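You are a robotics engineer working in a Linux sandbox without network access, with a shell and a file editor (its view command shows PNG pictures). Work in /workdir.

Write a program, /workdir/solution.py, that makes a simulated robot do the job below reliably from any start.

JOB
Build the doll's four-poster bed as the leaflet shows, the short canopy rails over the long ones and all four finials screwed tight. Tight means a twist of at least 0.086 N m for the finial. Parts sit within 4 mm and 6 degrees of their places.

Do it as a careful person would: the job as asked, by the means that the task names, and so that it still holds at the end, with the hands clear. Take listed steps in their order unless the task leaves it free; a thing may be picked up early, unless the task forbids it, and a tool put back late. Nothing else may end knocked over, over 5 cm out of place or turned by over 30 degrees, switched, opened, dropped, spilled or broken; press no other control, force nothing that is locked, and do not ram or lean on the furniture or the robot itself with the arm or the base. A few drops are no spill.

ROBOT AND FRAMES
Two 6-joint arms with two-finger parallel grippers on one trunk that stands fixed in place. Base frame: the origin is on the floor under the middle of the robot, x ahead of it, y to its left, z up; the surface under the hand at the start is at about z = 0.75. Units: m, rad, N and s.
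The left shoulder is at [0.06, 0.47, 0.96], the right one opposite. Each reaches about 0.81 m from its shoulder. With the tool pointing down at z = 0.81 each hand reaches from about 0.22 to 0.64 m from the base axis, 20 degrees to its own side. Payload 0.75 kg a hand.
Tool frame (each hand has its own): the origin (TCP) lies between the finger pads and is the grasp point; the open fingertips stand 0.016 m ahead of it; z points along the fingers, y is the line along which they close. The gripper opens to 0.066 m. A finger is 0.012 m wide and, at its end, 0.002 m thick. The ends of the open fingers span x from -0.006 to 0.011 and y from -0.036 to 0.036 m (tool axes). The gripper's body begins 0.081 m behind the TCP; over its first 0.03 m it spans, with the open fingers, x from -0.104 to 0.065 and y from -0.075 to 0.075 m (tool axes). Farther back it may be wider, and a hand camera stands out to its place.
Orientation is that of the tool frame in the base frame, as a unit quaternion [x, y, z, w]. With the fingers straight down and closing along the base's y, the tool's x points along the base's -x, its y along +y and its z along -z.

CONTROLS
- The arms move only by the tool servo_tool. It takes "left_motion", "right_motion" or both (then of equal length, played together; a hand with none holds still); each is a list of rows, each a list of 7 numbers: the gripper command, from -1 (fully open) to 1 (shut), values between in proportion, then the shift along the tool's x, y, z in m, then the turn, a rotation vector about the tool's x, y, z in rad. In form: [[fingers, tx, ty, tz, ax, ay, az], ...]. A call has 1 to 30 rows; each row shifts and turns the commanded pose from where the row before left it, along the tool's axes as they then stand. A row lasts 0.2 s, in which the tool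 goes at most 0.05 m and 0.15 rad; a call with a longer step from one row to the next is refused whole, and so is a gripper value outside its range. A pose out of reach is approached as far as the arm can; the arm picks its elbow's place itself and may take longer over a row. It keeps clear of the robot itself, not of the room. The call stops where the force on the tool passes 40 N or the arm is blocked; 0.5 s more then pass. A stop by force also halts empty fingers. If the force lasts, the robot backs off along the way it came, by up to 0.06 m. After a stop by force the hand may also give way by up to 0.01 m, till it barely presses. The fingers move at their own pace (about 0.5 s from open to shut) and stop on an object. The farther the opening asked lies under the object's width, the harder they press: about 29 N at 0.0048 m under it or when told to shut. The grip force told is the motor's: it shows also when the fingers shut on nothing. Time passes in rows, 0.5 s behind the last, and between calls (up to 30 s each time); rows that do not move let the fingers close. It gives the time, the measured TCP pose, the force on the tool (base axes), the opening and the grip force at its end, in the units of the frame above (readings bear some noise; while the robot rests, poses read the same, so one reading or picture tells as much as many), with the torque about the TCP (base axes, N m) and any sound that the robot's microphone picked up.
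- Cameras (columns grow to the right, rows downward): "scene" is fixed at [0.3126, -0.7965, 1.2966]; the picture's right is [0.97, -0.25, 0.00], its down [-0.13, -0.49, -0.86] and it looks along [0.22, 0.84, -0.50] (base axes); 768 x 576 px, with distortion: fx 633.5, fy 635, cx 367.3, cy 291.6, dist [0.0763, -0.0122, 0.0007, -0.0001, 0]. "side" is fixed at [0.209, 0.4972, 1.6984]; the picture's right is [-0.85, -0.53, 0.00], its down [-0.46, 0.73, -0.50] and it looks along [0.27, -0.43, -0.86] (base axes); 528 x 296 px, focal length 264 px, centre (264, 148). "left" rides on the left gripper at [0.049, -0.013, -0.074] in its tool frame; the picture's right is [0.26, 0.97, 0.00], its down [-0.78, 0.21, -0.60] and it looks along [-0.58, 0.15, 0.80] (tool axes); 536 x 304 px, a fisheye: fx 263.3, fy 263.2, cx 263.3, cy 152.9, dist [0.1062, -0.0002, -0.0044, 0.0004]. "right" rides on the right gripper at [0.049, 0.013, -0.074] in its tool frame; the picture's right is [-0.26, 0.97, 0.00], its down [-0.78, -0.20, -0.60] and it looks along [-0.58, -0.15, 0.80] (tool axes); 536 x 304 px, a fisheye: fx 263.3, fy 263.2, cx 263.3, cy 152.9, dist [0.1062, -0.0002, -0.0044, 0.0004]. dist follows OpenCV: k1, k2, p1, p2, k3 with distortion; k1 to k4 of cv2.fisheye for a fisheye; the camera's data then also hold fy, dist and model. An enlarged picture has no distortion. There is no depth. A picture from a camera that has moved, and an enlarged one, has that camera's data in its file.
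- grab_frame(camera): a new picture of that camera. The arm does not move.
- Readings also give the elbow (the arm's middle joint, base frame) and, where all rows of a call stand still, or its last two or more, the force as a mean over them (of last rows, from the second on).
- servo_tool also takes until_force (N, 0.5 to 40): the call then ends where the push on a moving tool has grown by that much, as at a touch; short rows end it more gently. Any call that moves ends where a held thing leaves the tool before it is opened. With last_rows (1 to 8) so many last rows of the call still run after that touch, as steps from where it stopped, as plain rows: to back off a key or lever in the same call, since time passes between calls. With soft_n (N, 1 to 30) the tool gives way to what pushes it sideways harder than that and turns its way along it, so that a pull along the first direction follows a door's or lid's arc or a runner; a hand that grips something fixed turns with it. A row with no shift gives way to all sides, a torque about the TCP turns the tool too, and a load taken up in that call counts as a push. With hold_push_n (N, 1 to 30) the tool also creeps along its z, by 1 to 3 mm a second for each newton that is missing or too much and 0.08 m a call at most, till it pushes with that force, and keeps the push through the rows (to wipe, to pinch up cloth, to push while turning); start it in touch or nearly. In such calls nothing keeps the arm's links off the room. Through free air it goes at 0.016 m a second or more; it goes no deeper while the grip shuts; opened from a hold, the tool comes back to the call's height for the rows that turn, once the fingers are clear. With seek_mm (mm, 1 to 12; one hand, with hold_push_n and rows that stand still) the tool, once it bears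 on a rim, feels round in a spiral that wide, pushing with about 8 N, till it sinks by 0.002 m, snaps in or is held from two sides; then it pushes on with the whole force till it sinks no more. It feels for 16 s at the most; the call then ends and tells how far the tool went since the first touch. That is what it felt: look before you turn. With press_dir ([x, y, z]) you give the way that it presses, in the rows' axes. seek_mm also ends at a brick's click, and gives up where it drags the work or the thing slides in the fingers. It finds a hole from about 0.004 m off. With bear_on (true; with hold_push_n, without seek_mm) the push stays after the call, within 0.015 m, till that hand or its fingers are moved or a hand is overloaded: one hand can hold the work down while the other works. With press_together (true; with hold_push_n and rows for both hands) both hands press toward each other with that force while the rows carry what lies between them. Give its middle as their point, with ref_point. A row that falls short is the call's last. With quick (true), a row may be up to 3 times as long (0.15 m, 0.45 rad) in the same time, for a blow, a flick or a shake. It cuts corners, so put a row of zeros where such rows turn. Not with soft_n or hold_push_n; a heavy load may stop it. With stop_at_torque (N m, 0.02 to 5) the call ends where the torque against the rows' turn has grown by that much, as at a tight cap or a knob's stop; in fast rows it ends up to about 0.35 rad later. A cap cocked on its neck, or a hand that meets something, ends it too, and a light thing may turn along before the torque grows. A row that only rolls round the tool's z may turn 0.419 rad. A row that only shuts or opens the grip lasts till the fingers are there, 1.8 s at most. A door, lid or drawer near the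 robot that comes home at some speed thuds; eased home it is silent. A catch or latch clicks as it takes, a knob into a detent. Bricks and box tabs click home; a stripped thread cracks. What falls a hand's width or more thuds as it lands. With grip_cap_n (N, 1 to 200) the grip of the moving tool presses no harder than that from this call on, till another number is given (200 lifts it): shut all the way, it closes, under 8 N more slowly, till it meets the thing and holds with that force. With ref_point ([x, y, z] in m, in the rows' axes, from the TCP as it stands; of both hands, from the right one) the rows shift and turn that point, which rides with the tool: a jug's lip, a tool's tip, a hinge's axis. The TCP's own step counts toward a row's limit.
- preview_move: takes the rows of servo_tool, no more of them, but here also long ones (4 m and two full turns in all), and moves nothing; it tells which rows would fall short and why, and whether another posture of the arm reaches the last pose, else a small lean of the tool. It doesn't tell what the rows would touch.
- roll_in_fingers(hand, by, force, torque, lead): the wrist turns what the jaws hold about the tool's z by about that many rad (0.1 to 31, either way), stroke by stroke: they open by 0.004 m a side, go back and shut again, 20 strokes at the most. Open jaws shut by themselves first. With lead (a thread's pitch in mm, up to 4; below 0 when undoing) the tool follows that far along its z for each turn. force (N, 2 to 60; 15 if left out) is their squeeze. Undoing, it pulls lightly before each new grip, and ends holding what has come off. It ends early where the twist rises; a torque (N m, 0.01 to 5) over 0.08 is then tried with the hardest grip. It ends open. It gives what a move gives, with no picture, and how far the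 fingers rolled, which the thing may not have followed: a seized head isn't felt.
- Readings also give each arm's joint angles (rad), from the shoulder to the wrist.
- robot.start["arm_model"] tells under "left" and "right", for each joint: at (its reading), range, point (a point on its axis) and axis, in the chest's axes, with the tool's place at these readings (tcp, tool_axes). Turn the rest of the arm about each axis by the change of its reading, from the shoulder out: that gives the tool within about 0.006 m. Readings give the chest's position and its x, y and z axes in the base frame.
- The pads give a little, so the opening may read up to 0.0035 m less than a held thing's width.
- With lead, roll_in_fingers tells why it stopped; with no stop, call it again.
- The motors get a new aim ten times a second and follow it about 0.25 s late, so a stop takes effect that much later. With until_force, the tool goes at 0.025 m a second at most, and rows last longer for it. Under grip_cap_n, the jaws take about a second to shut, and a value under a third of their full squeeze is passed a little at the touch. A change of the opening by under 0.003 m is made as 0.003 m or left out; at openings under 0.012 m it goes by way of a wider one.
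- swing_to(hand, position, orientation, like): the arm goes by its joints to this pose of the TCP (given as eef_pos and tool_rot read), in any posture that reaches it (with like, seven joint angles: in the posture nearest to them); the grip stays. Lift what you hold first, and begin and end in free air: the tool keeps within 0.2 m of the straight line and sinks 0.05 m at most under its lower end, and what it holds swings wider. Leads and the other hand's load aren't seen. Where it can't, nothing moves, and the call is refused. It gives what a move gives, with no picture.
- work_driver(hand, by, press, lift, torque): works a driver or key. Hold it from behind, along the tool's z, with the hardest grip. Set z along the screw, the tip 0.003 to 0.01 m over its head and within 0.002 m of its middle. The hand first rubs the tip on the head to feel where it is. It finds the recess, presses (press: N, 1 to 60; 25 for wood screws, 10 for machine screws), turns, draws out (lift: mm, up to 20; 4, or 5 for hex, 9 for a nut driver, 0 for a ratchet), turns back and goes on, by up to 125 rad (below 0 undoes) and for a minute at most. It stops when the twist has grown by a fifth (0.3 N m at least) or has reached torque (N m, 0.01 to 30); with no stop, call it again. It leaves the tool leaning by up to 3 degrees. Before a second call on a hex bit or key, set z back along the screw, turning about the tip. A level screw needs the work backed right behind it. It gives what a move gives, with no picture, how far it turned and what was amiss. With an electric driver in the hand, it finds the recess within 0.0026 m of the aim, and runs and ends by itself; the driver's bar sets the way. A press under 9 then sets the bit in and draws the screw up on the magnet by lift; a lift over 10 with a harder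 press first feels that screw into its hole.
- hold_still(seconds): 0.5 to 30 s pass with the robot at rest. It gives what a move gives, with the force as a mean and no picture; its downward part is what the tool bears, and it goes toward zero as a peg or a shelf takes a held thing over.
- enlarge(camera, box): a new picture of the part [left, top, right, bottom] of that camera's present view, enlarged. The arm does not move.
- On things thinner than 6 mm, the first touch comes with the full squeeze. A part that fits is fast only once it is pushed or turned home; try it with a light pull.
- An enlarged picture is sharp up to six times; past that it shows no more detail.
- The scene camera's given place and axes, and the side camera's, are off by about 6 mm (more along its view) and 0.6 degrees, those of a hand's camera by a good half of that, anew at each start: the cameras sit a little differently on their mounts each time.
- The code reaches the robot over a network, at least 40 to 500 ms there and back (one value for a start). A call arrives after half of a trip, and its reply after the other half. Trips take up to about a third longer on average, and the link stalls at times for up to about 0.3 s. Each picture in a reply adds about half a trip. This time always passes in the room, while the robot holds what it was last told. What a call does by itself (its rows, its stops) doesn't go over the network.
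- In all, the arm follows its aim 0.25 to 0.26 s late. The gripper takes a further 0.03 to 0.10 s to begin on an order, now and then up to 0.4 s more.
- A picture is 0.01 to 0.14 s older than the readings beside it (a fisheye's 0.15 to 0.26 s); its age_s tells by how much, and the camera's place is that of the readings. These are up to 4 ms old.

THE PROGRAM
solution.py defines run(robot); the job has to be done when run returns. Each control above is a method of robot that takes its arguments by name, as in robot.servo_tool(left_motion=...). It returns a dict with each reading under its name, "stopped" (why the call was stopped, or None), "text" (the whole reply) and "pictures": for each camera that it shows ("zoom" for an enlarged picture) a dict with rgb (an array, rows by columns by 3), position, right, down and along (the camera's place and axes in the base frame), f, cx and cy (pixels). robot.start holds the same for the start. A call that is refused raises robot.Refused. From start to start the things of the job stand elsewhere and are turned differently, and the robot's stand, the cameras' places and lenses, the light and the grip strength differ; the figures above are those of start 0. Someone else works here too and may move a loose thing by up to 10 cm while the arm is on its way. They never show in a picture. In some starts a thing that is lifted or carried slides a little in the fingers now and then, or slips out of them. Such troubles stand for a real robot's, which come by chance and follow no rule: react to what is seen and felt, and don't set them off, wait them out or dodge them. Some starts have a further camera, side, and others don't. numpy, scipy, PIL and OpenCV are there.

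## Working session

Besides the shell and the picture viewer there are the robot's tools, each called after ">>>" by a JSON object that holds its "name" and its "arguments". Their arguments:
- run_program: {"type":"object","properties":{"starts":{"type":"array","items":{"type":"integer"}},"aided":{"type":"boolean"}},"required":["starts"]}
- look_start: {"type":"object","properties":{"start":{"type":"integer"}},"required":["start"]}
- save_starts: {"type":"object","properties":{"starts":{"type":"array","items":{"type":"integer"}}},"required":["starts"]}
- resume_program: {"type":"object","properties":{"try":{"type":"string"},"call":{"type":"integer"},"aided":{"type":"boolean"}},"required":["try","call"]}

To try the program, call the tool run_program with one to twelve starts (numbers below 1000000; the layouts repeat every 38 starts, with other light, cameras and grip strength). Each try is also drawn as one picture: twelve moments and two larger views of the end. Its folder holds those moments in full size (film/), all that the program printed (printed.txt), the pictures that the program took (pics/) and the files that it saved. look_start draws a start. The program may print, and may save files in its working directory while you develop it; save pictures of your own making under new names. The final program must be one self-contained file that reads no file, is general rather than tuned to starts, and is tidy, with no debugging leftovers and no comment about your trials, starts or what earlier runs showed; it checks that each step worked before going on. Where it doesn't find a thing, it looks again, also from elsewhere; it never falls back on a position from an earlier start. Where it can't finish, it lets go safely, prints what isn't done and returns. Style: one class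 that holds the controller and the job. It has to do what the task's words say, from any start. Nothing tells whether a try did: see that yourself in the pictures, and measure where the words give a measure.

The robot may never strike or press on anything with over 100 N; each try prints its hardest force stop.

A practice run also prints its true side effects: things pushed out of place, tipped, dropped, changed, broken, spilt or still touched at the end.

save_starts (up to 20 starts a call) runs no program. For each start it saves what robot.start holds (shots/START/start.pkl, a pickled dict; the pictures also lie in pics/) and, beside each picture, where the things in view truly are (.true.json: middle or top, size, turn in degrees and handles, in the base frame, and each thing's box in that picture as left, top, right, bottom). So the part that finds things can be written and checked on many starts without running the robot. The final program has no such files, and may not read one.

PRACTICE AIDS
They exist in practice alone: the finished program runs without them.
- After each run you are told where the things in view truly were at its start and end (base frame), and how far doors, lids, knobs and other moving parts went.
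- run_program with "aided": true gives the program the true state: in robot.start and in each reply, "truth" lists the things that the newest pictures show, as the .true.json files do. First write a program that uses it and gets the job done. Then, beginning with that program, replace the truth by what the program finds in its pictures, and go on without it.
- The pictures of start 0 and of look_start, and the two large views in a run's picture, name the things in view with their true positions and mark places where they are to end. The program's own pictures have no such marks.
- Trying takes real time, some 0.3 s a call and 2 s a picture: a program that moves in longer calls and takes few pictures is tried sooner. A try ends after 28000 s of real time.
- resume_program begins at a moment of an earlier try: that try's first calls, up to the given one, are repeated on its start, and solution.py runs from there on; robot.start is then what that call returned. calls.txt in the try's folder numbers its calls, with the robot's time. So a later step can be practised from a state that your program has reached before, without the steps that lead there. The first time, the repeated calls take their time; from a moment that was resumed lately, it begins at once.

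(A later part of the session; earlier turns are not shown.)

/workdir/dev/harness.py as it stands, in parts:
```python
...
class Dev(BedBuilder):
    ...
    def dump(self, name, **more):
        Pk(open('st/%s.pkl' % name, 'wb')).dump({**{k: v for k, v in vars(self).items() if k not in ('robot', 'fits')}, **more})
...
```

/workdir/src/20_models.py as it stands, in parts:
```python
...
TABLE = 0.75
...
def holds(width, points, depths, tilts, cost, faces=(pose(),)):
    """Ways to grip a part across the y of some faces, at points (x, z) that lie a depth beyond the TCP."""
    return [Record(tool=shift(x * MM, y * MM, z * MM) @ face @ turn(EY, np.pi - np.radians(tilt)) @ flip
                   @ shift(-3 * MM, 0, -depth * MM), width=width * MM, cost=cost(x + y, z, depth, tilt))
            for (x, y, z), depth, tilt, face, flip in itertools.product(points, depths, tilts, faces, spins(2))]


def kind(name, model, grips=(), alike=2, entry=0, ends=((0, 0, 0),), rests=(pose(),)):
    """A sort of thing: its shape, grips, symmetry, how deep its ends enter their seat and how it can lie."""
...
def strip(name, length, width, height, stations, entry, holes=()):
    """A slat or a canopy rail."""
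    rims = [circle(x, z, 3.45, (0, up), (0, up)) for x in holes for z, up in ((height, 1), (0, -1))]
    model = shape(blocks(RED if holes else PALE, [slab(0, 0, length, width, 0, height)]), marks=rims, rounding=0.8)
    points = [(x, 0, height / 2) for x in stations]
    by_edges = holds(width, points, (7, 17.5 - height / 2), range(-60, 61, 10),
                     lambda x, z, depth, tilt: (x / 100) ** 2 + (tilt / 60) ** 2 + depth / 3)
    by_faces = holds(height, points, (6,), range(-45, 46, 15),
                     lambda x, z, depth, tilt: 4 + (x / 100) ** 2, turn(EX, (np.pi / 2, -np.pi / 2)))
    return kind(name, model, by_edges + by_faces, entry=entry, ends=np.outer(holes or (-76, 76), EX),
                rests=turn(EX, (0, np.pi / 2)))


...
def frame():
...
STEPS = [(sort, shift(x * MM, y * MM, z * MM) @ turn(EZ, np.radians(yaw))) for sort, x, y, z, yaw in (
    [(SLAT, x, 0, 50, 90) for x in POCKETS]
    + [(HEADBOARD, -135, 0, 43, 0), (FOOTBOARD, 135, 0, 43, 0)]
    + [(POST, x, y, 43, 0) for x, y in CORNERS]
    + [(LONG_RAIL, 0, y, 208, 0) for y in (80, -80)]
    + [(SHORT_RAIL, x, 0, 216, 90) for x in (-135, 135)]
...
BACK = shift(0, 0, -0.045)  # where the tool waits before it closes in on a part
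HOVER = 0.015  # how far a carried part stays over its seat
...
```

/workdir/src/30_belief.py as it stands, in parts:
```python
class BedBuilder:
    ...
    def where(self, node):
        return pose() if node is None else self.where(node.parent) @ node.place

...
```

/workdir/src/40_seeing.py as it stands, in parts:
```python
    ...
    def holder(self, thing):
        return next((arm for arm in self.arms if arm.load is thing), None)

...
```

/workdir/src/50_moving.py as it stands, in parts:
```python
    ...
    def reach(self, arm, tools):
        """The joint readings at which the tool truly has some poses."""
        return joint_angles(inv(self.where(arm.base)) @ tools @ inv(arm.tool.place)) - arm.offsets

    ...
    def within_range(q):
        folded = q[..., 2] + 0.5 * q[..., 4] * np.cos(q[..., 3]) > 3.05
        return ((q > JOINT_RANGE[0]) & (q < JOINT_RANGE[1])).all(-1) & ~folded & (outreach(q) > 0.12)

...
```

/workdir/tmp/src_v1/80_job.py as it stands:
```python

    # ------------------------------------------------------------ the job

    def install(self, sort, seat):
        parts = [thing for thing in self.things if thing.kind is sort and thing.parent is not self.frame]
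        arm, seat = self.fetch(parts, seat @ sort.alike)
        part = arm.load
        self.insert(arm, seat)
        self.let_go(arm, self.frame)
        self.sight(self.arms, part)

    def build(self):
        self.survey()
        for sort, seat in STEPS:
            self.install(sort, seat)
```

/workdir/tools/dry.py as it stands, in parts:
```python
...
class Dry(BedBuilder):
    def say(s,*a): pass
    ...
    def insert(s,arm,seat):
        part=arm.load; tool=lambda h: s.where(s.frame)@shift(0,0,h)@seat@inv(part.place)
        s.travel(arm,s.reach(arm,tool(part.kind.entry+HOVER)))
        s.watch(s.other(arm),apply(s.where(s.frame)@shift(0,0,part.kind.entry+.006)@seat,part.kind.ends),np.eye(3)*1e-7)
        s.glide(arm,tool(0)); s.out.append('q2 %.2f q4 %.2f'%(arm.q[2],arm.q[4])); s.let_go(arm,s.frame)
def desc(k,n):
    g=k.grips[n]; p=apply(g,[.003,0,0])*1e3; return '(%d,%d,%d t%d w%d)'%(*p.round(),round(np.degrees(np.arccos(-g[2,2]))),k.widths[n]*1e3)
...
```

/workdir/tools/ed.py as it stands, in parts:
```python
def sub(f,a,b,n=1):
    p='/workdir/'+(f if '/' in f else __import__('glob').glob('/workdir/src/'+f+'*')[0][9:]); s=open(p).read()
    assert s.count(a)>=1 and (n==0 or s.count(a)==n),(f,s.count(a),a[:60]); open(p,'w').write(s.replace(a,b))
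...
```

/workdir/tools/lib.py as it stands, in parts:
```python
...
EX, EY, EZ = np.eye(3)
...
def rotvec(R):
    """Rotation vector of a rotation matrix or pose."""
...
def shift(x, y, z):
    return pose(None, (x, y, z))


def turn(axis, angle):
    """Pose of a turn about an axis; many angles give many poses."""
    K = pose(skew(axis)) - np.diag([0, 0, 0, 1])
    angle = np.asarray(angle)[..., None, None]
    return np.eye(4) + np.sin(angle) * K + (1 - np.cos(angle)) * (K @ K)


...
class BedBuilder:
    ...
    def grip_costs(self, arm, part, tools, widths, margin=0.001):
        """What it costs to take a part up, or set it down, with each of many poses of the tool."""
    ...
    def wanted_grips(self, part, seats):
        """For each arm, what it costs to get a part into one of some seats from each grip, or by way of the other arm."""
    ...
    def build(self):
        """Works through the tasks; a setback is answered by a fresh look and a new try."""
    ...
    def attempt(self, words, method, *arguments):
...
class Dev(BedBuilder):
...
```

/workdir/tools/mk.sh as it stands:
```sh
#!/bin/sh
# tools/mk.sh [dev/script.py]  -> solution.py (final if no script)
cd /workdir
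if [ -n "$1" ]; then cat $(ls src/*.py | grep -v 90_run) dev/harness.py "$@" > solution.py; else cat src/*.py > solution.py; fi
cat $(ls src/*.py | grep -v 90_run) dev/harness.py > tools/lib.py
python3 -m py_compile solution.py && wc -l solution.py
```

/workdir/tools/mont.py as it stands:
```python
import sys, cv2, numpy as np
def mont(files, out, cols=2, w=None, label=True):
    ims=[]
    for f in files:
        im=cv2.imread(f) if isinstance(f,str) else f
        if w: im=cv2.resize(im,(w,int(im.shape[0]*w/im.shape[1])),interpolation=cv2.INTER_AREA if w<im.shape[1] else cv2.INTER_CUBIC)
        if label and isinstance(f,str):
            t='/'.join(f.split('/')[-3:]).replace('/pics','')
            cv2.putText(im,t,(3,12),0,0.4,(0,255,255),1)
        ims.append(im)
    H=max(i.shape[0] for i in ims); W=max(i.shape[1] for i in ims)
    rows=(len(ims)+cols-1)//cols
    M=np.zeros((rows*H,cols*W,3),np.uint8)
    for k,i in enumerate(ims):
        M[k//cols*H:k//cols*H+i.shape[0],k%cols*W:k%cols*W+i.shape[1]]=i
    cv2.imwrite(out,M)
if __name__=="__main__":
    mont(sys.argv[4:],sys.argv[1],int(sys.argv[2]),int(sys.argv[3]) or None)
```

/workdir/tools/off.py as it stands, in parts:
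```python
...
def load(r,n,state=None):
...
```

```bash
cd /workdir && cat src/77_screwing.py src/80_job.py src/90_run.py; cat dev/harness.py dev/job.py; cat tools/dry.py tools/summ.py tools/step.sh tools/off.py tools/ed.py tools/ov.sh
```

```text
    # ------------------------------------------------------------ screwing finials

    def widest_stroke(self, finial):
        """The arm that can best turn a finial, and the poses of its tool, from the finial, through one stroke."""
        chosen, width, strokes = FINIAL.grips[:, 1, 1] > 0.99, FINIAL.widths[0], []
        grips = spins(48)[:, None] @ FINIAL.grips[chosen]
        tools = self.where(self.frame) @ shift(*finial.place[:2, 3], CANOPY) @ grips
        for arm in self.arms:
            q = self.reach(arm, np.array([tools, shift(0, 0, 0.008) @ tools]))
            free = self.within_range(q).all(0) & (q[0, ..., 4] > 0.35)
            free[free] = self.room(self.balls(arm, q[0][free], width + PLAY), [finial]) > 0
            sweeps = np.cumprod([np.roll(free, k, 0) for k in range(len(free))], 0).sum(0)
            sweeps *= self.grip_costs(arm, finial, tools, width, 0) < CRAMPED
            costs = FINIAL.costs[chosen] + 100 / (sweeps + 0.1)
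            first, k = np.unravel_index(costs.argmin(), costs.shape)
            strokes.append((costs.min(), arm, grips[first - np.arange(sweeps[first, k]), k]))
        _, arm, stroke = min(strokes, key=lambda entry: entry[0])
        if len(stroke) < 4:
            raise RuntimeError('no hand has room to turn the finial')
        return arm, stroke

    def stroke(self, arm, finial, grips, squeeze, limits=(np.inf,)):
        """Turns a finial in one stage for each limit, till the twist passes it, and comes back open; gives the twists."""
        path, twists = self.reach(arm, self.where(self.frame) @ shift(*finial.place[:3, 3]) @ grips), []
        for stage, limit in zip(np.array_split(np.arange(len(path)), len(limits)), limits):
            reply = self.drive(arm, path[stage], 0, free=False, wait=not twists, rest=0, grip_cap_n=squeeze)
            twists.append(reply[f'{arm.name}_ft_torque'][2])
            if twists[-1] > limit or arm.opening < FINIAL.widths[0] - 3 * MM:
                break
        self.drive(arm, path[np.r_[stage[-1]:0:-2, 0]], FINIAL.widths[0] + PLAY, wait=1, grip_cap_n=UNCAPPED)
        x, y, z = finial.place[:3, 3]
        self.reset(finial, self.frame, shift(x, y, max(z - PITCH * stage[-1] / 48, CANOPY)), (1, 1, 0.3, 5, 5, 0))
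        self.loosen(self.frame, np.multiply((0.05, 0.05, 0, 0, 0, 0.3), squeeze))
        self.sight([arm], finial)
        return np.array(twists)

    def tighten(self, finial):
        """Runs a finial down in a light grip, then turns it in a firm one till it has twice held against the twist."""
        arm, grips = self.widest_stroke(finial)
        self.rest([self.other(arm)])
        start = self.where(self.frame) @ shift(*finial.place[:3, 3]) @ grips[0]
        self.travel(arm, self.reach(arm, start @ BACK), FINIAL.widths[0] + PLAY)
        self.sight([arm], finial)
        self.glide(arm, self.where(self.frame) @ shift(*finial.place[:3, 3]) @ grips[0], pace=0.008)
        short = grips[:9]
        limits = self.stroke(arm, finial, short, FIRM, [np.inf] * (len(short) // 2)) + 2 * TIGHT
        for _ in range(400 // len(grips)):
            left = int(48 * (finial.place[2, 3] - CANOPY) / PITCH)
            self.stroke(arm, finial, grips[:max(left, 0) + 10], LIGHT)
            if left + 10 < len(grips):
                break
        held = 0
        for _ in range(10):
            twists = self.stroke(arm, finial, short, FIRM, limits)
            held = held + 1 if twists[-1] > limits[len(twists) - 1] else 0
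            if held == 2:
                break
        self.tight.append(finial)
        self.glide(arm, self.where(arm.tool) @ BACK)

    # ------------------------------------------------------------ the job

    def occupant(self, sort, seat):
        """The part that sits in a seat, or None."""
        sway = 0.0065 if seat[2, 3] > STUD[2] else 0.003
        for part, place in itertools.product(self.family(self.frame), seat @ sort.alike[:4]):
            if part.kind is sort and part.place[2, 2] > np.cos(0.2 if sort is FINIAL else 0.08):
                offset = self.offset(part, place)
                square = sort is not POST or part.place[:3, 0] @ place[:3, 0] > np.cos(0.2)
                if square and np.abs(offset[:, :2]).max() < sway and -0.008 < offset[:, 2].max() < 0.003:
                    return part
        return None

    def loose_parts(self):
        seated = [self.occupant(sort, seat) for sort, seat in STEPS]
        return [thing for thing in self.things if len(thing.kind.grips) and thing not in seated]

    def install(self, sort, seat):
        for arm in self.arms:
            if arm.load and arm.load.kind is not sort:
                self.put_aside(arm)
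        parts = [part for part in self.loose_parts() if part.kind is sort]
        arm, seat = self.fetch(parts, seat @ sort.alike)
        part = arm.load
        self.insert(arm, seat)
        self.let_go(arm, self.frame)
        self.sight(self.arms, part)
        if not self.occupant(sort, seat):
            raise RuntimeError(f'the {sort.name} does not sit in its place')

    def withdraw(self, arm):
        """Takes a hand back from where something went wrong, and sees whether it still holds its part."""
        if arm.load:
            self.set_fingers(arm, 0)
            if arm.opening < 0.003:
                self.lose(arm.load)
                arm.load = None
        if arm.grip == 0 and not arm.load:
            self.release(arm)
        elif self.clearance(arm, arm.q, arm.opening) < 0.008:
            tool = self.where(arm.tool)
            self.glide(arm, shift(0, 0, arm.load.kind.entry + HOVER) @ tool if arm.load else tool @ BACK, pace=0.006)

    def check_load(self, arm):
        """Sees how a part lies in the fingers; if it can't be made out, it is put down and looked for there."""
        part = arm.load
        for _ in range(2):
            self.covariance[part.states, part.states] += 2 * self.stray(part)
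            views = self.inspect([arm], self.where(arm.tool)[:3, 3], [part], 0.08)
            if not self.belied(views, [part]):
                return
        self.put_aside(arm)
        self.lose(part)

    def review(self):
        """Looks the bed and the trays over; what isn't where it should be counts as lost."""
        doubtful = [thing for thing in self.things if not (self.is_lost(thing) or self.holder(thing) or thing in self.trays)]
        for base in [self.frame, self.frame, *self.trays]:
            members = [thing for thing in doubtful if np.linalg.norm((self.where(thing) - self.where(base))[:2, 3]) < 0.17]
            if members:
                points = np.vstack([self.corners(thing) for thing in members])
                arm = self.free_arm(points.mean(0))
                view = self.look_from(arm, points, (0.3, 0.45), (40, 80), [arm.q])
                for thing in members if view else ():
                    if (self.track([view], thing, self.stray(thing)) or 0) > SURE:
                        doubtful.remove(thing)
            if self.frame in doubtful:
                doubtful.remove(self.frame)
                if not self.confirm(self.frame):
                    self.lose(self.frame)
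                    return
        for thing in doubtful:
            if not self.confirm(thing):
                self.lose(thing)

    def recover(self):
        """After a setback: frees the hands and finds out where everything is now."""
        for arm in sorted(self.arms, key=lambda arm: arm.load is not None):
            self.withdraw(arm)
        self.rest()
        for arm in self.arms:
            if arm.load:
                self.check_load(arm)
        self.review()

    def check(self):
        self.review()
        self.rest()
        self.checked = len(self.tasks()) == 1

    def tasks(self):
        """What is still to do, in order, as (words, method, arguments)."""
        if not self.surveyed:
            return [('find the kit and build the bed', self.survey, ())]
        return ([(f'find a {thing.kind.name}', self.search, (thing,)) for thing in self.things if self.is_lost(thing)]
                + [(f'fit a {step[0].name}', self.install, step) for step in STEPS if not self.occupant(*step)]
                + [('tighten a finial', self.tighten, (finial,)) for finial in self.finials if finial not in self.tight]
                + [('check the finished bed', self.check, ())] * (not self.checked))

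    def build(self):
        """Works through the tasks; a setback is answered by a fresh look and a new try."""
        setbacks, shaken = [], False
        while (tasks := self.tasks()) and len(setbacks) < 25 and setbacks.count(len(tasks)) < 6:
            words, method, arguments = ('recover', self.recover, ()) if shaken else tasks[0]
            shaken = not self.attempt(words, method, *arguments)
            setbacks += [len(tasks)] * shaken
        if tasks:
            for arm in self.arms:
                self.attempt('withdraw', self.withdraw, arm)
                if arm.load:
                    self.attempt('let go', self.put_aside, arm)
            self.attempt('take the hands away', self.rest)
            print('Not done:', '; '.join(words for words, _, _ in tasks))

    def attempt(self, words, method, *arguments):
        try:
            method(*arguments)
        except (RuntimeError, self.robot.Refused) as trouble:
            print(f'Setback while trying to {words}: {trouble}')
            return False
        return True


def run(robot):
    BedBuilder(robot).build()


# ================================================================ development harness
import pickle, time, io, os, sys, traceback
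cv2.setNumThreads(1)
try:
    import threadpoolctl; threadpoolctl.threadpool_limits(1)
except Exception: pass
np.set_printoptions(precision=1, suppress=True, linewidth=200)
KINDS = {k.name: k for k in [FRAME, POST, FINIAL, HEADBOARD, FOOTBOARD, SLAT, LONG_RAIL, SHORT_RAIL, ROBOT_STAND, LEAFLET] + TRAYS}
class Pk(pickle.Pickler):
    def persistent_id(self, o):
        if isinstance(o, Record) and KINDS.get(getattr(o, 'name', None)) is o: return o.name
class Un(pickle.Unpickler):
    def persistent_load(self, n): return KINDS[n]
class Spy:
    def __init__(s, robot): s.r = robot; s.start = robot.start; s.Refused = robot.Refused; s.n = 0; s.truth = {}; s.f = open('replies.pkl', 'wb'); s.last = robot.start
    def __getattr__(s, name):
        def call(**k):
            r = getattr(s.r, name)(**k); s.n += 1; s.last = r
            pickle.dump((s.n, name, k, {a: b for a, b in r.items() if a != 'pictures'}), s.f); s.f.flush()
            if r.get('truth'): s.truth = r['truth']
            if r.get('stopped'): print('  #%d STOPPED' % s.n, r['stopped'])
            for l in r['text'].split('\n'):
                if not l.startswith(('left_', 'right_', 'chest', 'clock')) and 'joints allow' not in l and name != 'enlarge': print('#%d' % s.n, 'TEXT', l[:300], file=open('log.txt', 'a'))
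            return r
        return call
def desc(k, n):
    g = k.grips[n]; p = apply(g, [.003, 0, 0]) * 1e3; return '(%d,%d,%d t%d w%d)' % (*p.round(), round(np.degrees(np.arccos(-g[2, 2]))), k.widths[n] * 1e3)
class Dev(BedBuilder):
    def __init__(self, robot, state=None):
        os.makedirs('st', exist_ok=True); os.makedirs('ov', exist_ok=True)
        if state is None: super().__init__(Spy(robot))
        else:
            self.__dict__.update(Un(open(state, 'rb')).load())
            if robot is not None: self.robot = Spy(robot); self.read(robot.start)
            else: self.robot = Record(n=0, truth={})
    def dump(self, name, **more):
        Pk(open('st/%s.pkl' % name, 'wb')).dump({**{k: v for k, v in vars(self).items() if k not in ('robot', 'fits')}, **more})
    def say(self, *a): print('#%d' % self.robot.n, *a, flush=True, file=open('log.txt', 'a') if isinstance(self.robot, Spy) else sys.stdout)
    def develop(self, arm, picture):
        if isinstance(self.robot, Spy): self.dump('v%04d' % self.robot.n, shot=(arm.name, picture))
        view = super().develop(arm, picture); view.n = self.robot.n
        view.canvas = cv2.resize(picture['rgb'][..., ::-1], None, fx=2, fy=2, interpolation=cv2.INTER_CUBIC)
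        m = cv2.resize((view.arm_depth < 5).astype(np.uint8), view.canvas.shape[1::-1], interpolation=cv2.INTER_NEAREST)
        cv2.drawContours(view.canvas, cv2.findContours(m, cv2.RETR_LIST, cv2.CHAIN_APPROX_NONE)[0], -1, (255, 0, 255), 1)
        cv2.imwrite('ov/%04d.jpg' % view.n, view.canvas)
        return view
    def match(self, view, thing, *a):
        fit = super().match(view, thing, *a)
        if fit: fit.view, fit.thing = view, thing; self.__dict__.setdefault('fits', []).append(fit); del self.fits[:-40]
        return fit
    def paint(self, fit, used, tell=True):
        if getattr(self, 'quiet', False): return
        for u, w in zip(fit.marks.pixel, fit.matched):
            c = ((0, 255, 0) if w > 0.3 else (255, 255, 0)) if used else (0, 0, 255)
            cv2.circle(fit.view.canvas, tuple(np.rint(((u + 0.5) * 2 - 0.5) * 4).astype(int)), 6, c, -1, cv2.LINE_AA, 2)
        cv2.imwrite('ov/%04d.jpg' % fit.view.n, fit.view.canvas)
        mid = adjoint(shift(*-fit.thing.kind.model.middle)) @ fit.step
        if tell: self.say('   see' if used else '   REJ', fit.view.arm.name[0], fit.thing.kind.name, fit.thing.number, 'n%d q%.2f s%.1f' % (len(fit.matched), fit.quality, fit.surprise), mid * 1e3)
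    def learn(self, rates, information, pull):
        for fit in getattr(self, 'fits', []):
            if fit.information is information: self.paint(fit, True)
        super().learn(rates, information, pull)
    def observe(self, view, thing):
        fit = super().observe(view, thing)
        if fit and fit.quality <= CREDIBLE: self.paint(fit, False)
        return fit
    def track(self, views, thing, stray):
        self.quiet, self.trail, was, t = True, [], thing.place, time.process_time()
        q = super().track(views, thing, stray); self.quiet = False; each = []
        for v in views:
            m = self.marks(v, [thing], 5)
            if len(m.pixel) >= 12:
                f = fine_step(v, m, self.looseness(thing, (0.1, 0.1, 0.1, 1, 1, 1)), np.zeros(6), 1); f.view, f.thing = v, thing
                self.paint(f, q and q > CREDIBLE, False); each.append('%s%d:%d/%.2f' % (v.arm.name[0], v.n, len(m.pixel), f.quality))
        if q is not None: self.say('   trk' if q > CREDIBLE else '   LOST', thing.kind.name, thing.number, 'q%.2f' % q, *each, 'h%d' % len(self.trail), adjoint(shift(*-thing.kind.model.middle)) @ twist(inv(was) @ thing.place) * 1e3, *(['%.2f' % x for x in self.trail] if len(self.trail) > 1 else []))
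        return q
    def agreement(self, *a):
        q = super().agreement(*a); self.__dict__.setdefault('trail', []).append(q or 0); return q
    def pick(self, arm, part, n): self.say('pick', arm.name, part.number, desc(part.kind, n)); super().pick(arm, part, n)
    def hand_over(self, g, t, part, n, place): self.say('over', t.name, desc(part.kind, n), place[:3, 3] * 1e3); super().hand_over(g, t, part, n, place)
    def clasp(self, arm, part, width):
        try: super().clasp(arm, part, width)
        finally: self.say('clasp', arm.name, 'opening %.1f of %.1f' % (arm.opening * 1e3, width * 1e3))
    def lower(self, arm, seat, height, aside=0):
        part = arm.load; before = self.offset(part, seat).ravel() * 1e3; o = super().lower(arm, seat, height, aside)
        self.say('lower %.0f' % (height * 1e3), before, '->', o.ravel() * 1e3, 'sd', np.sqrt(np.diag(self.doubt_of_ends(part, seat))) * 1e4, 'aside', np.ravel(aside) * 1e3); return o
    def drive(self, arm, *a, **k):
        r = super().drive(arm, *a, **k)
        if k.get('grip_cap_n', 200) < 200: self.felt.append('%.2f/%.2f/%.1f' % (r[arm.name + '_ft_torque'][2], -np.array(r[arm.name + '_ft_torque']) @ links(arm.q)[-1][:3, 2], arm.opening * 1e3))
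        return r
    def stroke(self, arm, finial, grips, squeeze, *a):
        self.felt = []
        try: return super().stroke(arm, finial, grips, squeeze, *a)
        finally: self.say('stroke', arm.name[0], len(grips), 't%.0f' % np.degrees(np.arccos(-grips[0][2, 2])), 'N%d' % squeeze, *self.felt, finial.place[:3, 3] * 1e3, *['yaw %d' % t['yaw'] for t in self.robot.truth if t['name'] == 'finial' and np.linalg.norm(t['centre'] - self.where(finial)[:3, 3]) < 0.04], 'bed', self.frame.place[:2, 3] * 1e3)
    def install(self, sort, seat):
        super().install(sort, seat)
        part = min((t for t in self.family(self.frame) if t.kind is sort), key=lambda t: np.linalg.norm(t.place[:3, 3] - seat[:3, 3]))
        self.say('DONE', min((twist(inv(s) @ part.place) for s in seat @ sort.alike), key=np.linalg.norm) * 1e3)
    def report(self):
        sd = np.sqrt(np.diag(self.covariance)) * 1e3
        for a in self.arms: self.say(a.name, 'dq', a.offsets * 1e3, sd[a.joints.states], 'cam', twist(inv(CAMERA_MOUNTS[a.name]) @ a.camera.place) * 1e3, sd[a.camera.states], 'base', twist(shift(*-a.shoulder) @ a.base.place) * 1e3)
        for t in self.things: self.say(t.number, t.kind.name, apply(self.where(t), t.kind.model.middle) * 1e3, np.degrees(rotvec(self.where(t))), 'rel', twist(t.place) * 1e3)
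def run(robot):
    import json
    cfg = json.load(open('/workdir/dev/cfg.json')); t = time.process_time()
    d = Dev(robot, cfg.get('state'))
    try:
        if not cfg.get('state'): d.survey()
        for k in cfg['steps']:
            d.dump('step%02d' % k); d.say('=== STEP', k, STEPS[k][0].name, 'cpu %.0f' % (time.process_time() - t), time.strftime('%X'))
            d.install(*STEPS[k])
    except Exception: traceback.print_exc(file=sys.stdout)
    d.report(); d.dump('end'); d.say('cpu', time.process_time() - t)
# kinematic dry run of the planner on the known layouts: dry.py start...
import sys; sys.path.insert(0,'/workdir/tools')
from off import *
import json
class Fake:
    def __init__(s,st): s.start=st; s.calls=0; s.rows=0
class Dry(BedBuilder):
    def say(s,*a): pass
    def drive(s,arm,path,grip=None,**k):
        s.robot.calls+=1; s.robot.rows+=len(path)
        if grip is not None: arm.grip=arm.opening=grip
        if len(path):
            if not ((np.array(path)>JOINT_RANGE[0]-0.09)&(np.array(path)<JOINT_RANGE[1]+0.09)).all() and s.frame: s.out.append('RANGE! %s %s>%s'%('/'.join(f.name for f in traceback.extract_stack()[-4:-1]),(arm.q*100).astype(int),(path[-1]*100).astype(int)))
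            arm.q=arm.aim=np.array(path[-1]); s.pose_joints(arm)
    def travel(s,arm,goal,grip=None): s.goal=goal; super().travel(arm,goal,grip)
    def clasp(s,arm,part,width): arm.opening=width-0.001
    def inspect(s,*a,**k): return []
    def command(s,arm,aims,grip=None,**k):
        if grip is not None: arm.grip=arm.opening=grip
    def photograph(s,*a): return None
    def pick(s,arm,part,n): s.out.append('pick %s%s'%(arm.name[0],desc(part.kind,n))); super().pick(arm,part,n)
    def hand_over(s,g,t,part,n,place): s.out.append('over %s%s'%(t.name[0],desc(part.kind,n))); super().hand_over(g,t,part,n,place)
    def set_down(s,arm,place): part=arm.load; s.out.append('down %s up%.0f'%((place[:2,3]*100).round(),place[2,2])); super().set_down(arm,place); s.reset(part,None,place,1)
    def insert(s,arm,seat):
        part=arm.load; tool=lambda h: s.where(s.frame)@shift(0,0,h)@seat@inv(part.place)
        s.travel(arm,s.reach(arm,tool(part.kind.entry+HOVER)))
        s.watch(s.other(arm),apply(s.where(s.frame)@shift(0,0,part.kind.entry+.006)@seat,part.kind.ends),np.eye(3)*1e-7)
        s.glide(arm,tool(0)); s.out.append('q2 %.2f q4 %.2f'%(arm.q[2],arm.q[4])); s.let_go(arm,s.frame)
def desc(k,n):
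    g=k.grips[n]; p=apply(g,[.003,0,0])*1e3; return '(%d,%d,%d t%d w%d)'%(*p.round(),round(np.degrees(np.arccos(-g[2,2]))),k.widths[n]*1e3)
def world(s,F=None):
    st=pickle.load(open(f'/workdir/shots/{s}/start.pkl','rb')); best={}
    for f in glob.glob(f'/workdir/shots/{s}/pics/*.true.json'):
        j=json.load(open(f)); j=j if isinstance(j,list) else j.get('things',j)
        for name in {t['name'] for t in j}:
            L=[t for t in j if t['name']==name]
            if len(L)>len(best.get(name,[])): best[name]=L
    d=Dry(Fake(st)); d.floor=TABLE; d.out=[]
    P=lambda t: shift(*t['centre'][:2],TABLE)@turn(EZ,np.radians(-abs(t['yaw']) if t['yaw']<0 else t['yaw']-180))
    d.frame.place=P(best['doll bed frame'][0])
    for t,name in zip(d.trays,('long canopy rail','bed slat','doll bed headboard')):
        c=t.kind.contents[0][1][:2,3]; t.place=P(min(best[name],key=lambda t:t['centre'][0]))@shift(*-c,0)
    r=np.random.default_rng(s); n=0
    while n<4:
        p=apply(t.place,[r.uniform(-.15,.15),r.uniform(-.17,-.06),0]); g=d.ground(p+0.016*np.mgrid[-1:2,-1:2,0:1].reshape(3,-1).T,d.things)
        if np.ptp(g)<1e-3 and g[0]<.76: d.finials[n].place=shift(*p[:2],g[0])@turn(EZ,r.uniform(0,7))@FINIAL.rests[r.random()<.7]; n+=1
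    for a in d.arms: a.q=a.aim=d.resting(a); d.pose_joints(a)
    return d
if __name__=='__main__':
  verbose='-v' in sys.argv
  for s in [int(a) for a in sys.argv[1:] if a!='-v']:
    d=world(s); T=time.process_time(); tot=[]
    for k,(sort,seat) in enumerate(STEPS):
        d.out=[]; t=time.process_time(); bad=False
        try: d.insert(*d.fetch([x for x in d.things if x.kind is sort and x.parent is not d.frame],seat@sort.alike))
        except RuntimeError as e:
            Dev.dump(d,'dry%d_%d'%(s,k),goal=getattr(d,'goal',None)); d.out.append('FAIL %s %s'%(e,'/'.join(f.name for f in traceback.extract_tb(e.__traceback__)[1:]))); part=([a.load for a in d.arms if a.load]+[x for x in d.things if x.kind is sort and x.parent is not d.frame])[0]; d.reset(part,d.frame,seat,.1)
            for a in d.arms: a.load=None; a.q=d.resting(a); d.pose_joints(a)
        if k==17:
            for f in [x for x in d.things if x.kind is FINIAL]:
                try: a,g=d.widest_stroke(f); tot.append('%s%d/t%.0f'%(a.name[0],len(g),np.degrees(np.arccos(-g[0][2,2]))))
                except RuntimeError as e: tot.append('NONE')
            strokes=tot[-4:]
        tot+=d.out
        if verbose or any('FAIL' in o or '!' in o for o in d.out): print(' ',s,k,sort.name,*d.out,'%.1fs'%(time.process_time()-t))
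    print(s,d.frame.place[:2,3]*1e3,'calls',d.robot.calls,'rows',d.robot.rows,'overs',sum(o[:4]=='over' for o in tot),'downs',sum(o[:4]=='down' for o in tot),'cpu %.0f'%(time.process_time()-T),*strokes,flush=True)
import sys,glob,re
for r in sys.argv[1:]:
  for d in sorted(glob.glob('/workdir/runs/%03d_start*'%int(r)),key=lambda s:int(s.split('start')[1])):
    t=open(d+'/log.txt').read(); out=[]
    for s in t.split('=== STEP')[1:]:
        out.append('%s:%d%s%s'%(s.split()[0],len(re.findall(r'lower \d',s)),'+%d'%(len(re.findall(r'lower -',s))-1) if len(re.findall(r'lower -',s))>1 else '','L'*min(3,s.count('LOST'))+'o'*s.count(' over ')+'M'*s.count('MISHAP')))
    print(d.split('/')[-1],*out)
#!/bin/sh
# step.sh run.start step [pattern]
r=$(printf '/workdir/runs/%03d_start%s' ${1%.*} ${1#*.})
awk -v k=$2 '/=== STEP/{p=($4==k)} p' $r/log.txt | grep -E "${3:-lower|pick|over|DONE|STEP|MISHAP}" | sed 's/  */ /g; s/\[ /[/g' | cut -c1-200
import os,sys,glob
os.environ['OMP_NUM_THREADS']='1'
sys.path.insert(0,'/workdir/tools')
from lib import *
os.makedirs('/workdir/tmp/off',exist_ok=True); os.chdir('/workdir/tmp/off')
def rundir(r): return glob.glob('/workdir/runs/%03d_start%s'%tuple([int(r.split('.')[0]),r.split('.')[1]]))[0]
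def shots(r): return [int(f[-8:-4]) for f in sorted(glob.glob(rundir(r)+'/st/v*.pkl'))]
def load(r,n,state=None):
    "state just before picture n (or another state, with the arms of that picture)"
    d=Dev(None,rundir(r)+'/st/v%04d.pkl'%n); name,pic=d.shot
    if state:
        e=Dev(None,rundir(r)+'/st/%s.pkl'%state)
        for a,b in zip(e.arms,d.arms): a.q,a.opening=b.q,b.opening; e.reset(a.tool,a.joints,pose(),np.repeat([.2,1.3],3)); e.pose_joints(a)
        d=e
    d.robot.n=n; arm=d.arms[name=='right']
    return d,d.develop(arm,pic)
def mont(files,cols=3,w=620,out='/workdir/tmp/a.png'): os.system('python3 /workdir/tools/mont.py %s %d %d %s'%(out,cols,w,' '.join(f if isinstance(f,str) else 'ov/%04d.jpg'%f for f in files)))
def replies(r):
    f=open(rundir(r)+'/replies.pkl','rb'); out={}
    while 1:
        try: e=pickle.load(f); out[e[0]]=e[1:]
        except Exception: return out
def extra(rep): return [l for l in rep['text'].split('\n') if not l.startswith(('left','right','chest','clock'))]
def sub(f,a,b,n=1):
    p='/workdir/'+(f if '/' in f else __import__('glob').glob('/workdir/src/'+f+'*')[0][9:]); s=open(p).read()
    assert s.count(a)>=1 and (n==0 or s.count(a)==n),(f,s.count(a),a[:60]); open(p,'w').write(s.replace(a,b))
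def fn(f,name,new):
    "replace a whole function or method"
    import re
    p='/workdir/'+(f if '/' in f else __import__('glob').glob('/workdir/src/'+f+'*')[0][9:]); L=open(p).read().split('\n')
    i=[k for k,l in enumerate(L) if re.match(r'\s*def '+name+r'\(',l)]; assert len(i)==1,(name,i); i=i[0]
    ind=len(L[i])-len(L[i].lstrip()); j=i+1
    while j<len(L) and (not L[j].strip() or len(L[j])-len(L[j].lstrip())>ind): j+=1
    while not L[j-1].strip(): j-=1
    if L[i-1].strip().startswith('@'): i-=1
    L[i:j]=new.strip('\n').split('\n') if new else []
    if not new: del L[i-(1 if ind else 2):i]
    open(p,'w').write('\n'.join(L))
#!/bin/sh
# tools/ov.sh run.start cols width n n n
r=$(printf '/workdir/runs/%03d_start%s' ${1%.*} ${1#*.}); c=$2; w=$3; shift 3
cd $r/ov; python3 /workdir/tools/mont.py /workdir/tmp/a.png $c $w $(for n in "$@"; do printf '%04d.jpg ' $n; done)
```

```bash
cd /workdir; df -h /workdir | tail -1; du -sh runs; cat > tmp/d17.py <<'E'
import sys; sys.path.insert(0,'/workdir/tools')
from off import *
d=Dev(None,'st/dry17_13.pkl')
sort,seat=STEPS[13]
part=[x for x in d.things if x.kind is sort and x.parent is not d.frame][0]
print(d.holder(part), d.where(part)[:3,3], rotvec(d.where(part)), d.frame.place[:3,3], np.degrees(rotvec(d.frame.place)))
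seats=seat@sort.alike
w=d.wanted_grips(part,seats)
np.set_printoptions(precision=2)
for a,x in zip(d.arms,w):
    print(a.name,'wanted',np.sort(x.costs)[:5], np.isfinite(x.costs).sum())
    c=d.grip_costs(a,part,d.where(part)@sort.grips,sort.widths); print('pick',np.sort(c)[:5],np.isfinite(c).sum(), [desc(sort,k) for k in np.argsort(c)[:5]])
    tools = (d.where(d.frame) @ seats)[:, None] @ sort.grips
    c=d.grip_costs(a, part, tools, sort.widths, 0.002).min(0); print('direct',np.sort(c)[:5],np.isfinite(c).sum(), [desc(sort,k) for k in np.argsort(c)[:5]])
E
tools/mk.sh dev/job.py; python3 tmp/d17.py;  python3 tools/dry.py -v 17
```

```text
/dev/vda        252G  5.7G   76G   8% /
3.8G	runs
1907 solution.py
None [0.7 0.3 0.8] [ 0.   0.  -1.6] [ 0.6 -0.   0.8] [  0.   0. -88.]
left wanted [12.98 12.98 13.01 13.01 13.01] 282
pick [inf inf inf inf inf] 0 ['(-68,0,9 t40 w18)', '(-68,0,10 t30 w18)', '(-68,0,10 t30 w18)', '(-70,0,11 t20 w18)', '(-70,0,11 t20 w18)']
direct [inf inf inf inf inf] 0 ['(-68,0,9 t40 w18)', '(-68,0,10 t30 w18)', '(-68,0,10 t30 w18)', '(-70,0,11 t20 w18)', '(-70,0,11 t20 w18)']
right wanted [2.58 2.58 2.62 2.62 2.69] 246
pick [inf inf inf inf inf] 0 ['(-68,0,9 t40 w18)', '(-68,0,10 t30 w18)', '(-68,0,10 t30 w18)', '(-70,0,11 t20 w18)', '(-70,0,11 t20 w18)']
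direct [0.03 0.03 0.03 0.03 0.04] 246 ['(-55,0,17 t20 w18)', '(55,0,17 t20 w18)', '(52,0,11 t20 w18)', '(-52,0,11 t20 w18)', '(3,0,10 t30 w18)']
  17 0 slat pick l(4,0,10 t40 w26) q2 1.12 q4 0.76 0.6s
  17 1 slat pick l(34,0,11 t30 w26) q2 0.70 q4 1.06 0.5s
  17 2 slat pick l(34,0,17 t20 w26) over r(-34,0,10 t40 w26) q2 0.99 q4 0.82 0.9s
  17 3 slat pick l(-72,0,16 t30 w26) over r(32,0,12 t20 w26) q2 0.93 q4 1.01 0.7s
  17 4 headboard pick r(0,-22,84 t60 w8) over l(0,22,84 t15 w8) q2 0.92 q4 1.20 0.6s
  17 5 footboard pick r(0,0,50 t15 w8) q2 0.79 q4 1.19 0.3s
  17 6 post pick r(0,0,72 t50 w19) over l(0,0,158 t50 w18) q2 0.90 q4 0.83 1.8s
  17 7 post pick r(0,0,100 t80 w17) q2 1.06 q4 0.47 0.6s
  17 8 post pick r(0,0,100 t50 w17) q2 0.98 q4 0.67 0.7s
  17 9 post pick r(0,0,72 t35 w19) q2 1.58 q4 0.67 0.2s
  17 10 long rail pick r(33,0,17 t10 w18) over l(-37,-6,4 t90 w8) q2 1.03 q4 0.68 1.0s
  17 11 long rail pick r(9,0,14 t40 w18) q2 0.85 q4 1.17 0.7s
  17 12 short rail pick l(-7,0,16 t30 w18) q2 0.93 q4 1.17 0.3s
  17 13 short rail FAIL no grip brings the short rail to its place fetch 0.2s
  17 14 finial pick r(0,0,20 t0 w21) down [38. -2.] up1 pick l(7,2,17 t45 w21) q2 0.81 q4 0.96 2.9s
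  17 15 finial pick r(-9,0,14 t65 w21) q2 0.79 q4 0.61 1.1s
  17 16 finial pick r(-8,0,15 t55 w21) q2 1.08 q4 0.58 0.8s
  17 17 finial pick r(-10,3,13 t90 w26) down [37. -4.] up-0 pick r(-9,3,12 t78 w21) q2 1.38 q4 1.43 2.5s
17 [574.  -3.] calls 183 rows 1783 overs 5 downs 2 cpu 16 l23/t25 r12/t55 l13/t55 r23/t25
```

```bash
cd /workdir && cat >> tmp/d17.py <<'E'
np.set_printoptions(precision=3)
print(d.where(part)[:3,3]); a=d.arms[0]
tools=d.where(part)@sort.grips
q = d.reach(a, np.array([tools, tools @ BACK, shift(0, 0, part.kind.entry + HOVER) @ tools]))
ok=d.within_range(q); print(ok.sum(1))
for k in np.argsort(-q[:,:,2].min(0))[:200:5]: print(desc(sort,k), q[0,k], q[:,k,2], q[:,k,4], tools[k,2,3]-.1*tools[k,2,2]-TABLE)
for t in d.things: print(t.kind.name,d.where(t)[:3,3])
E
python3 tmp/d17.py | tail -n +8; python3 - <<'E'
import json,glob
for s in range(20):
    L=[]
    for f in glob.glob(f'/workdir/shots/{s}/pics/*.true.json'):
        j=json.load(open(f)); j=j if isinstance(j,list) else j.get('things',j)
        L+=[tuple(round(x,3) for x in t['centre'][:2]) for t in j if t['name'].startswith('short')]
    print(s,sorted(set(L)))
E
```

```text
[0.664 0.285 0.766]
[38 55 60]
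(-74,-6,4 t90 w8) [-0.144  1.09   1.65  -2.995  1.172 -1.628] [1.65  1.839 1.709] [1.172 1.313 1.139] 0.020000000000000018
(-72,-6,4 t90 w8) [-0.274  1.095  1.631  2.862  1.17  -1.459] [1.631 1.818 1.691] [1.17  1.305 1.138] 0.020000000000000018
(-2,-6,4 t90 w8) [-0.299  1.11   1.581  3.12   1.12   1.58 ] [1.581 1.779 1.64 ] [1.12  1.264 1.088] 0.020000000000000018
(-25,-6,4 t90 w8) [-0.38   1.115  1.564  2.74   1.141 -1.396] [1.564 1.752 1.624] [1.141 1.27  1.112] 0.020000000000000018
(23,-6,4 t90 w8) [-0.354  1.121  1.544  3.057  1.096  1.609] [1.544 1.747 1.604] [1.096 1.241 1.065] 0.020000000000000018
(0,-6,4 t90 w8) [-0.421  1.126  1.53   2.692  1.127  1.775] [1.53  1.718 1.59 ] [1.127 1.254 1.1  ] 0.020000000000000018
(48,-6,4 t90 w8) [-0.408  1.136  1.5    2.995  1.07   1.642] [1.5   1.708 1.561] [1.07  1.214 1.04 ] 0.020000000000000018
(25,-6,4 t90 w8) [-0.472  1.143  1.478  2.628  1.108  1.818] [1.478 1.668 1.539] [1.108 1.232 1.082] 0.020000000000000018
(70,-6,4 t90 w8) [-0.466  1.152  1.45   2.925  1.042 -1.46 ] [1.45  1.662 1.512] [1.042 1.186 1.014] 0.020000000000000018
(-29,-4,4 t90 w8) [-0.031  1.166  1.412 -2.285  1.178 -1.986] [1.412 1.568 1.474] [1.178 1.272 1.16 ] 0.020000000000000018
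(21,-4,4 t90 w8) [-0.139  1.172  1.394 -2.391  1.128 -1.951] [1.394 1.569 1.456] [1.128 1.234 1.108] 0.020000000000000018
(-76,-4,4 t90 w8) [ 0.08   1.178  1.377 -2.171  1.212  1.097] [1.377 1.519 1.44 ] [1.212 1.297 1.197] 0.020000000000000018
(68,-4,4 t90 w8) [-0.238  1.188  1.35  -2.485  1.07  -1.925] [1.35  1.544 1.413] [1.07  1.189 1.05 ] 0.020000000000000018
(27,-6,4 t90 w8) [-0.576  1.212  1.283  2.211  1.148 -1.067] [1.283 1.447 1.349] [1.148 1.242 1.134] 0.020000000000000018
(52,-6,4 t90 w8) [-0.618  1.244  1.199  2.151  1.139 -1.003] [1.199 1.366 1.268] [1.139 1.232 1.128] 0.020000000000000018
(3,-5,4 t90 w8) [-0.594  1.291  1.081  1.921  1.25  -0.859] [1.081 1.208 1.155] [1.25  1.326 1.244] 0.020000000000000018
(53,-5,4 t90 w8) [-0.667  1.37   0.893  1.833  1.268  2.409] [0.893 1.025 0.981] [1.268 1.344 1.266] 0.020000000000000018
(75,-5,4 t90 w8) [-0.703  1.46   0.689  1.775  1.27  -0.609] [0.689 0.847 0.802] [1.27  1.349 1.271] 0.020000000000000018
(77,0,17 t20 w18) [-0.505  1.361  0.196  0.312  1.745  1.112] [0.196 0.196 0.196] [1.745 1.808 1.788] 0.1256290520292236
(82,0,13 t50 w18) [-0.613  1.45   0.196  0.755  1.961  1.103] [0.196 0.196 0.196] [1.961 2.016 1.992] 0.0906582603700653
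(-47,5,4 t90 w8) [-0.303  1.603  0.196  0.82   2.813  2.364] [0.196 0.196 0.196] [2.813 2.829 2.837] 0.020000000000000018
(-48,6,4 t90 w8) [-0.231  1.601  0.196  0.213  2.91  -1.363] [0.196 0.196 0.196] [2.91  2.922 2.945] 0.020000000000000018
(-70,6,4 t90 w8) [-0.205  1.602  0.196  0.32   2.902 -1.259] [0.196 0.196 0.196] [2.902 2.914 2.936] 0.020000000000000018
(-55,0,17 t20 w18) [-0.097  1.36   0.196 -0.348  1.558 -1.651] [0.196 0.196 0.196] [1.558 1.632 1.606] 0.1256290520292236
(-62,0,11 t60 w18) [ 0.084  1.515  0.196 -1.039  1.588 -1.399] [0.196 0.196 0.196] [1.588 1.661 1.613] 0.07415192378864677
(-59,0,14 t40 w18) [-0.     1.416  0.196 -0.698  1.551  1.61 ] [0.196 0.196 0.196] [1.551 1.625 1.59 ] 0.10887440712306362
(-52,0,17 t10 w18) [-0.156  1.343  0.196 -0.173  1.578 -1.712] [0.196 0.196 0.196] [1.578 1.651 1.628] 0.13125473543388477
(68,0,10 t30 w18) [-0.245  1.395  0.196 -0.514  1.44  -1.759] [0.196 0.196 0.196] [1.44  1.513 1.484] 0.1111647182049349
(50,0,18 t0 w18) [-0.367  1.339  0.196  0.     1.607 -1.92 ] [0.196 0.196 0.196] [1.607 1.676 1.654] 0.13349999999999995
(70,0,17 t10 w18) [-0.345  1.345  0.196 -0.165  1.545 -1.899] [0.196 0.196 0.196] [1.545 1.615 1.592] 0.13125473543388477
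(43,0,16 t30 w18) [-0.213  1.381  0.196 -0.516  1.468  1.404] [0.196 0.196 0.196] [1.468 1.541 1.512] 0.11979388332953378
(52,0,17 t10 w18) [-0.42   1.344  0.196  0.161  1.669 -1.963] [0.196 0.196 0.196] [1.669 1.737 1.716] 0.13229662449988644
(-34,0,14 t40 w18) [-0.042  1.416  0.196 -0.699  1.524  1.579] [0.196 0.196 0.196] [1.524 1.598 1.563] 0.10887440712306362
(-20,0,17 t20 w18) [-0.373  1.36   0.196  0.329  1.704  1.24 ] [0.196 0.196 0.196] [1.704 1.772 1.749] 0.1256290520292236
(-30,0,17 t20 w18) [-0.147  1.356  0.196 -0.346  1.544  1.442] [0.196 0.196 0.196] [1.544 1.617 1.591] 0.12768117288917757
(-29,0,9 t40 w18) [-0.048  1.424  0.196 -0.699  1.513  1.579] [0.196 0.196 0.196] [1.513 1.587 1.552] 0.1038951182427903
(-18,0,16 t30 w18) [-0.42   1.385  0.196  0.487  1.759  1.212] [0.196 0.196 0.196] [1.759 1.825 1.8  ] 0.11679388332953389
(-31,0,8 t60 w18) [ 0.034  1.521  0.196 -1.046  1.542 -1.419] [0.196 0.196 0.196] [1.542 1.615 1.567] 0.07090192378864679
(27,6,4 t90 w8) [-0.318  1.596  0.196 -0.174  2.917 -1.74 ] [0.196 0.196 0.196] [2.917 2.928 2.952] 0.020000000000000018
(70,6,4 t90 w8) [-0.25   1.601  0.196 -1.177  2.602 -2.69 ] [0.196 0.196 0.196] [2.602 2.628 2.615] 0.020000000000000018
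frame [ 0.574 -0.003  0.75 ]
rail tray [0.38  0.003 0.75 ]
slat tray [0.522 0.288 0.75 ]
post tray [ 0.5   -0.305  0.75 ]
long rail [ 0.654 -0.     0.958]
long rail [ 0.494 -0.006  0.958]
slat [0.571 0.084 0.8  ]
slat [0.573 0.026 0.8  ]
slat [ 0.575 -0.032  0.8  ]
slat [ 0.577 -0.09   0.8  ]
short rail [0.569 0.132 0.966]
short rail [0.664 0.285 0.766]
headboard [0.569 0.132 0.793]
footboard [ 0.579 -0.138  0.793]
post [ 0.499 -0.141  0.793]
post [ 0.659 -0.135  0.793]
post [0.489 0.129 0.793]
post [0.649 0.135 0.793]
finial [ 0.37  -0.335  0.77 ]
finial [ 0.392 -0.272  0.77 ]
finial [ 0.396 -0.231  0.758]
finial [ 0.343 -0.395  0.762]
0 [(0.556, 0.345), (0.61, 0.341)]
1 [(0.557, 0.249), (0.611, 0.252)]
2 [(0.551, 0.245), (0.605, 0.245)]
3 [(0.548, 0.249), (0.602, 0.252)]
4 [(0.548, 0.338), (0.602, 0.334)]
5 [(0.555, 0.394), (0.609, 0.391)]
6 [(0.558, 0.253), (0.612, 0.249)]
7 [(0.554, 0.354), (0.608, 0.349)]
8 [(0.553, 0.406), (0.607, 0.402)]
9 [(0.501, 0.295), (0.555, 0.295)]
10 [(0.553, 0.258), (0.607, 0.257)]
11 [(0.551, 0.245), (0.605, 0.245)]
12 [(0.556, 0.231), (0.61, 0.23)]
13 [(0.552, 0.377), (0.606, 0.38)]
14 [(0.547, 0.404), (0.601, 0.402)]
15 [(0.55, 0.255), (0.603, 0.246)]
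16 [(0.559, 0.191), (0.613, 0.19)]
17 [(0.61, 0.286), (0.663, 0.285)]
18 [(0.551, 0.245), (0.605, 0.245)]
19 [(0.561, 0.264), (0.615, 0.264)]
```

```bash
cd /workdir && cat > tmp/e.py <<'E'
import sys; sys.path.insert(0,'/workdir/tools')
from ed import *
sub('20','''    return kind(name, model, by_edges + by_faces, entry''','''    leaning = [grip for lean in (0.12, 0.24) for grip in holds(
        width, points, (10,), range(-30, 31, 15),
        lambda x, z, depth, tilt: 60 * lean + (x / 100) ** 2, turn(EX, (lean, -lean)))]
    return kind(name, model, by_edges + by_faces + leaning, entry''')
sub('80','except (RuntimeError, self.robot.Refused)','except (RuntimeError, ValueError, self.robot.Refused)')
sub('dev/harness.py','''    def report(self):''','''    def attempt(self, words, method, *a):
        self.count = getattr(self, 'count', -1) + 1; self.dump('task%02d' % self.count)
        k = next((str(k) for k, s in enumerate(STEPS) if len(a) == 2 and s[1] is a[1]), words[:2] + str(getattr(a[0], 'number', '') if a else ''))
        self.say('=== STEP', k, 'task%02d' % self.count, words, 'cpu %.0f' % time.process_time(), time.strftime('%X'))
        def call():
            try: method(*a)
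            except Exception as e:
                self.say('MISHAP', repr(e), '/'.join(f.name for f in traceback.extract_tb(e.__traceback__)[1:])); raise
        if os.path.exists('/workdir/dev/STOP') or self.count >= getattr(self, 'until', 99): raise KeyError('stop')
        return super().attempt(words, call)
    def report(self):''')
E
python3 tmp/e.py; cat > dev/job.py <<'E'
def run(robot):
    import json
    cfg = json.load(open('/workdir/dev/cfg.json')); t = time.process_time()
    d = Dev(robot, cfg.get('state')); d.until = cfg.get('until', 99)
    try: d.build()
    except Exception: traceback.print_exc(file=sys.stdout)
    d.report(); d.dump('end'); d.say('cpu', time.process_time() - t)
E
echo '{"until":50}' > dev/cfg.json; tools/mk.sh dev/job.py; python3 tools/dry.py -v 17 | tail -8; python3 tools/dry.py 0 5 16; free -m
```

```text
1916 solution.py
  17 11 long rail pick r(9,0,14 t40 w18) q2 0.85 q4 1.17 0.7s
  17 12 short rail pick l(-7,0,16 t30 w18) q2 0.93 q4 1.17 0.3s
  17 13 short rail pick l(-75,-1,14 t16 w18) over r(28,0,10 t30 w18) q2 1.09 q4 1.07 0.8s
  17 14 finial pick r(0,0,20 t0 w21) down [36. -2.] up1 pick l(7,2,17 t45 w21) q2 0.81 q4 0.96 2.9s
  17 15 finial pick r(-9,0,14 t65 w21) q2 0.79 q4 0.61 1.1s
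  17 16 finial pick r(-8,0,15 t55 w21) q2 1.08 q4 0.58 0.8s
  17 17 finial pick r(-10,3,13 t90 w26) down [ 40. -24.] up-0 pick r(-9,3,12 t78 w21) q2 1.38 q4 1.43 1.9s
17 [574.  -3.] calls 198 rows 1953 overs 6 downs 2 cpu 17 l23/t25 r12/t55 l13/t55 r23/t25
0 [512.  51.] calls 179 rows 1930 overs 4 downs 1 cpu 19 r45/t0 r14/t45 l45/t0 l18/t45
5 [516. 106.] calls 190 rows 2030 overs 4 downs 2 cpu 21 l22/t35 r10/t55 l45/t0 r20/t35
16 [520. -91.] calls 175 rows 1882 overs 4 downs 0 cpu 16 l11/t55 r19/t35 r46/t0 l20/t25
               total        used        free      shared  buff/cache   available
Mem:            3984         369        3453          13         394        3615
Swap:              0           0           0
```

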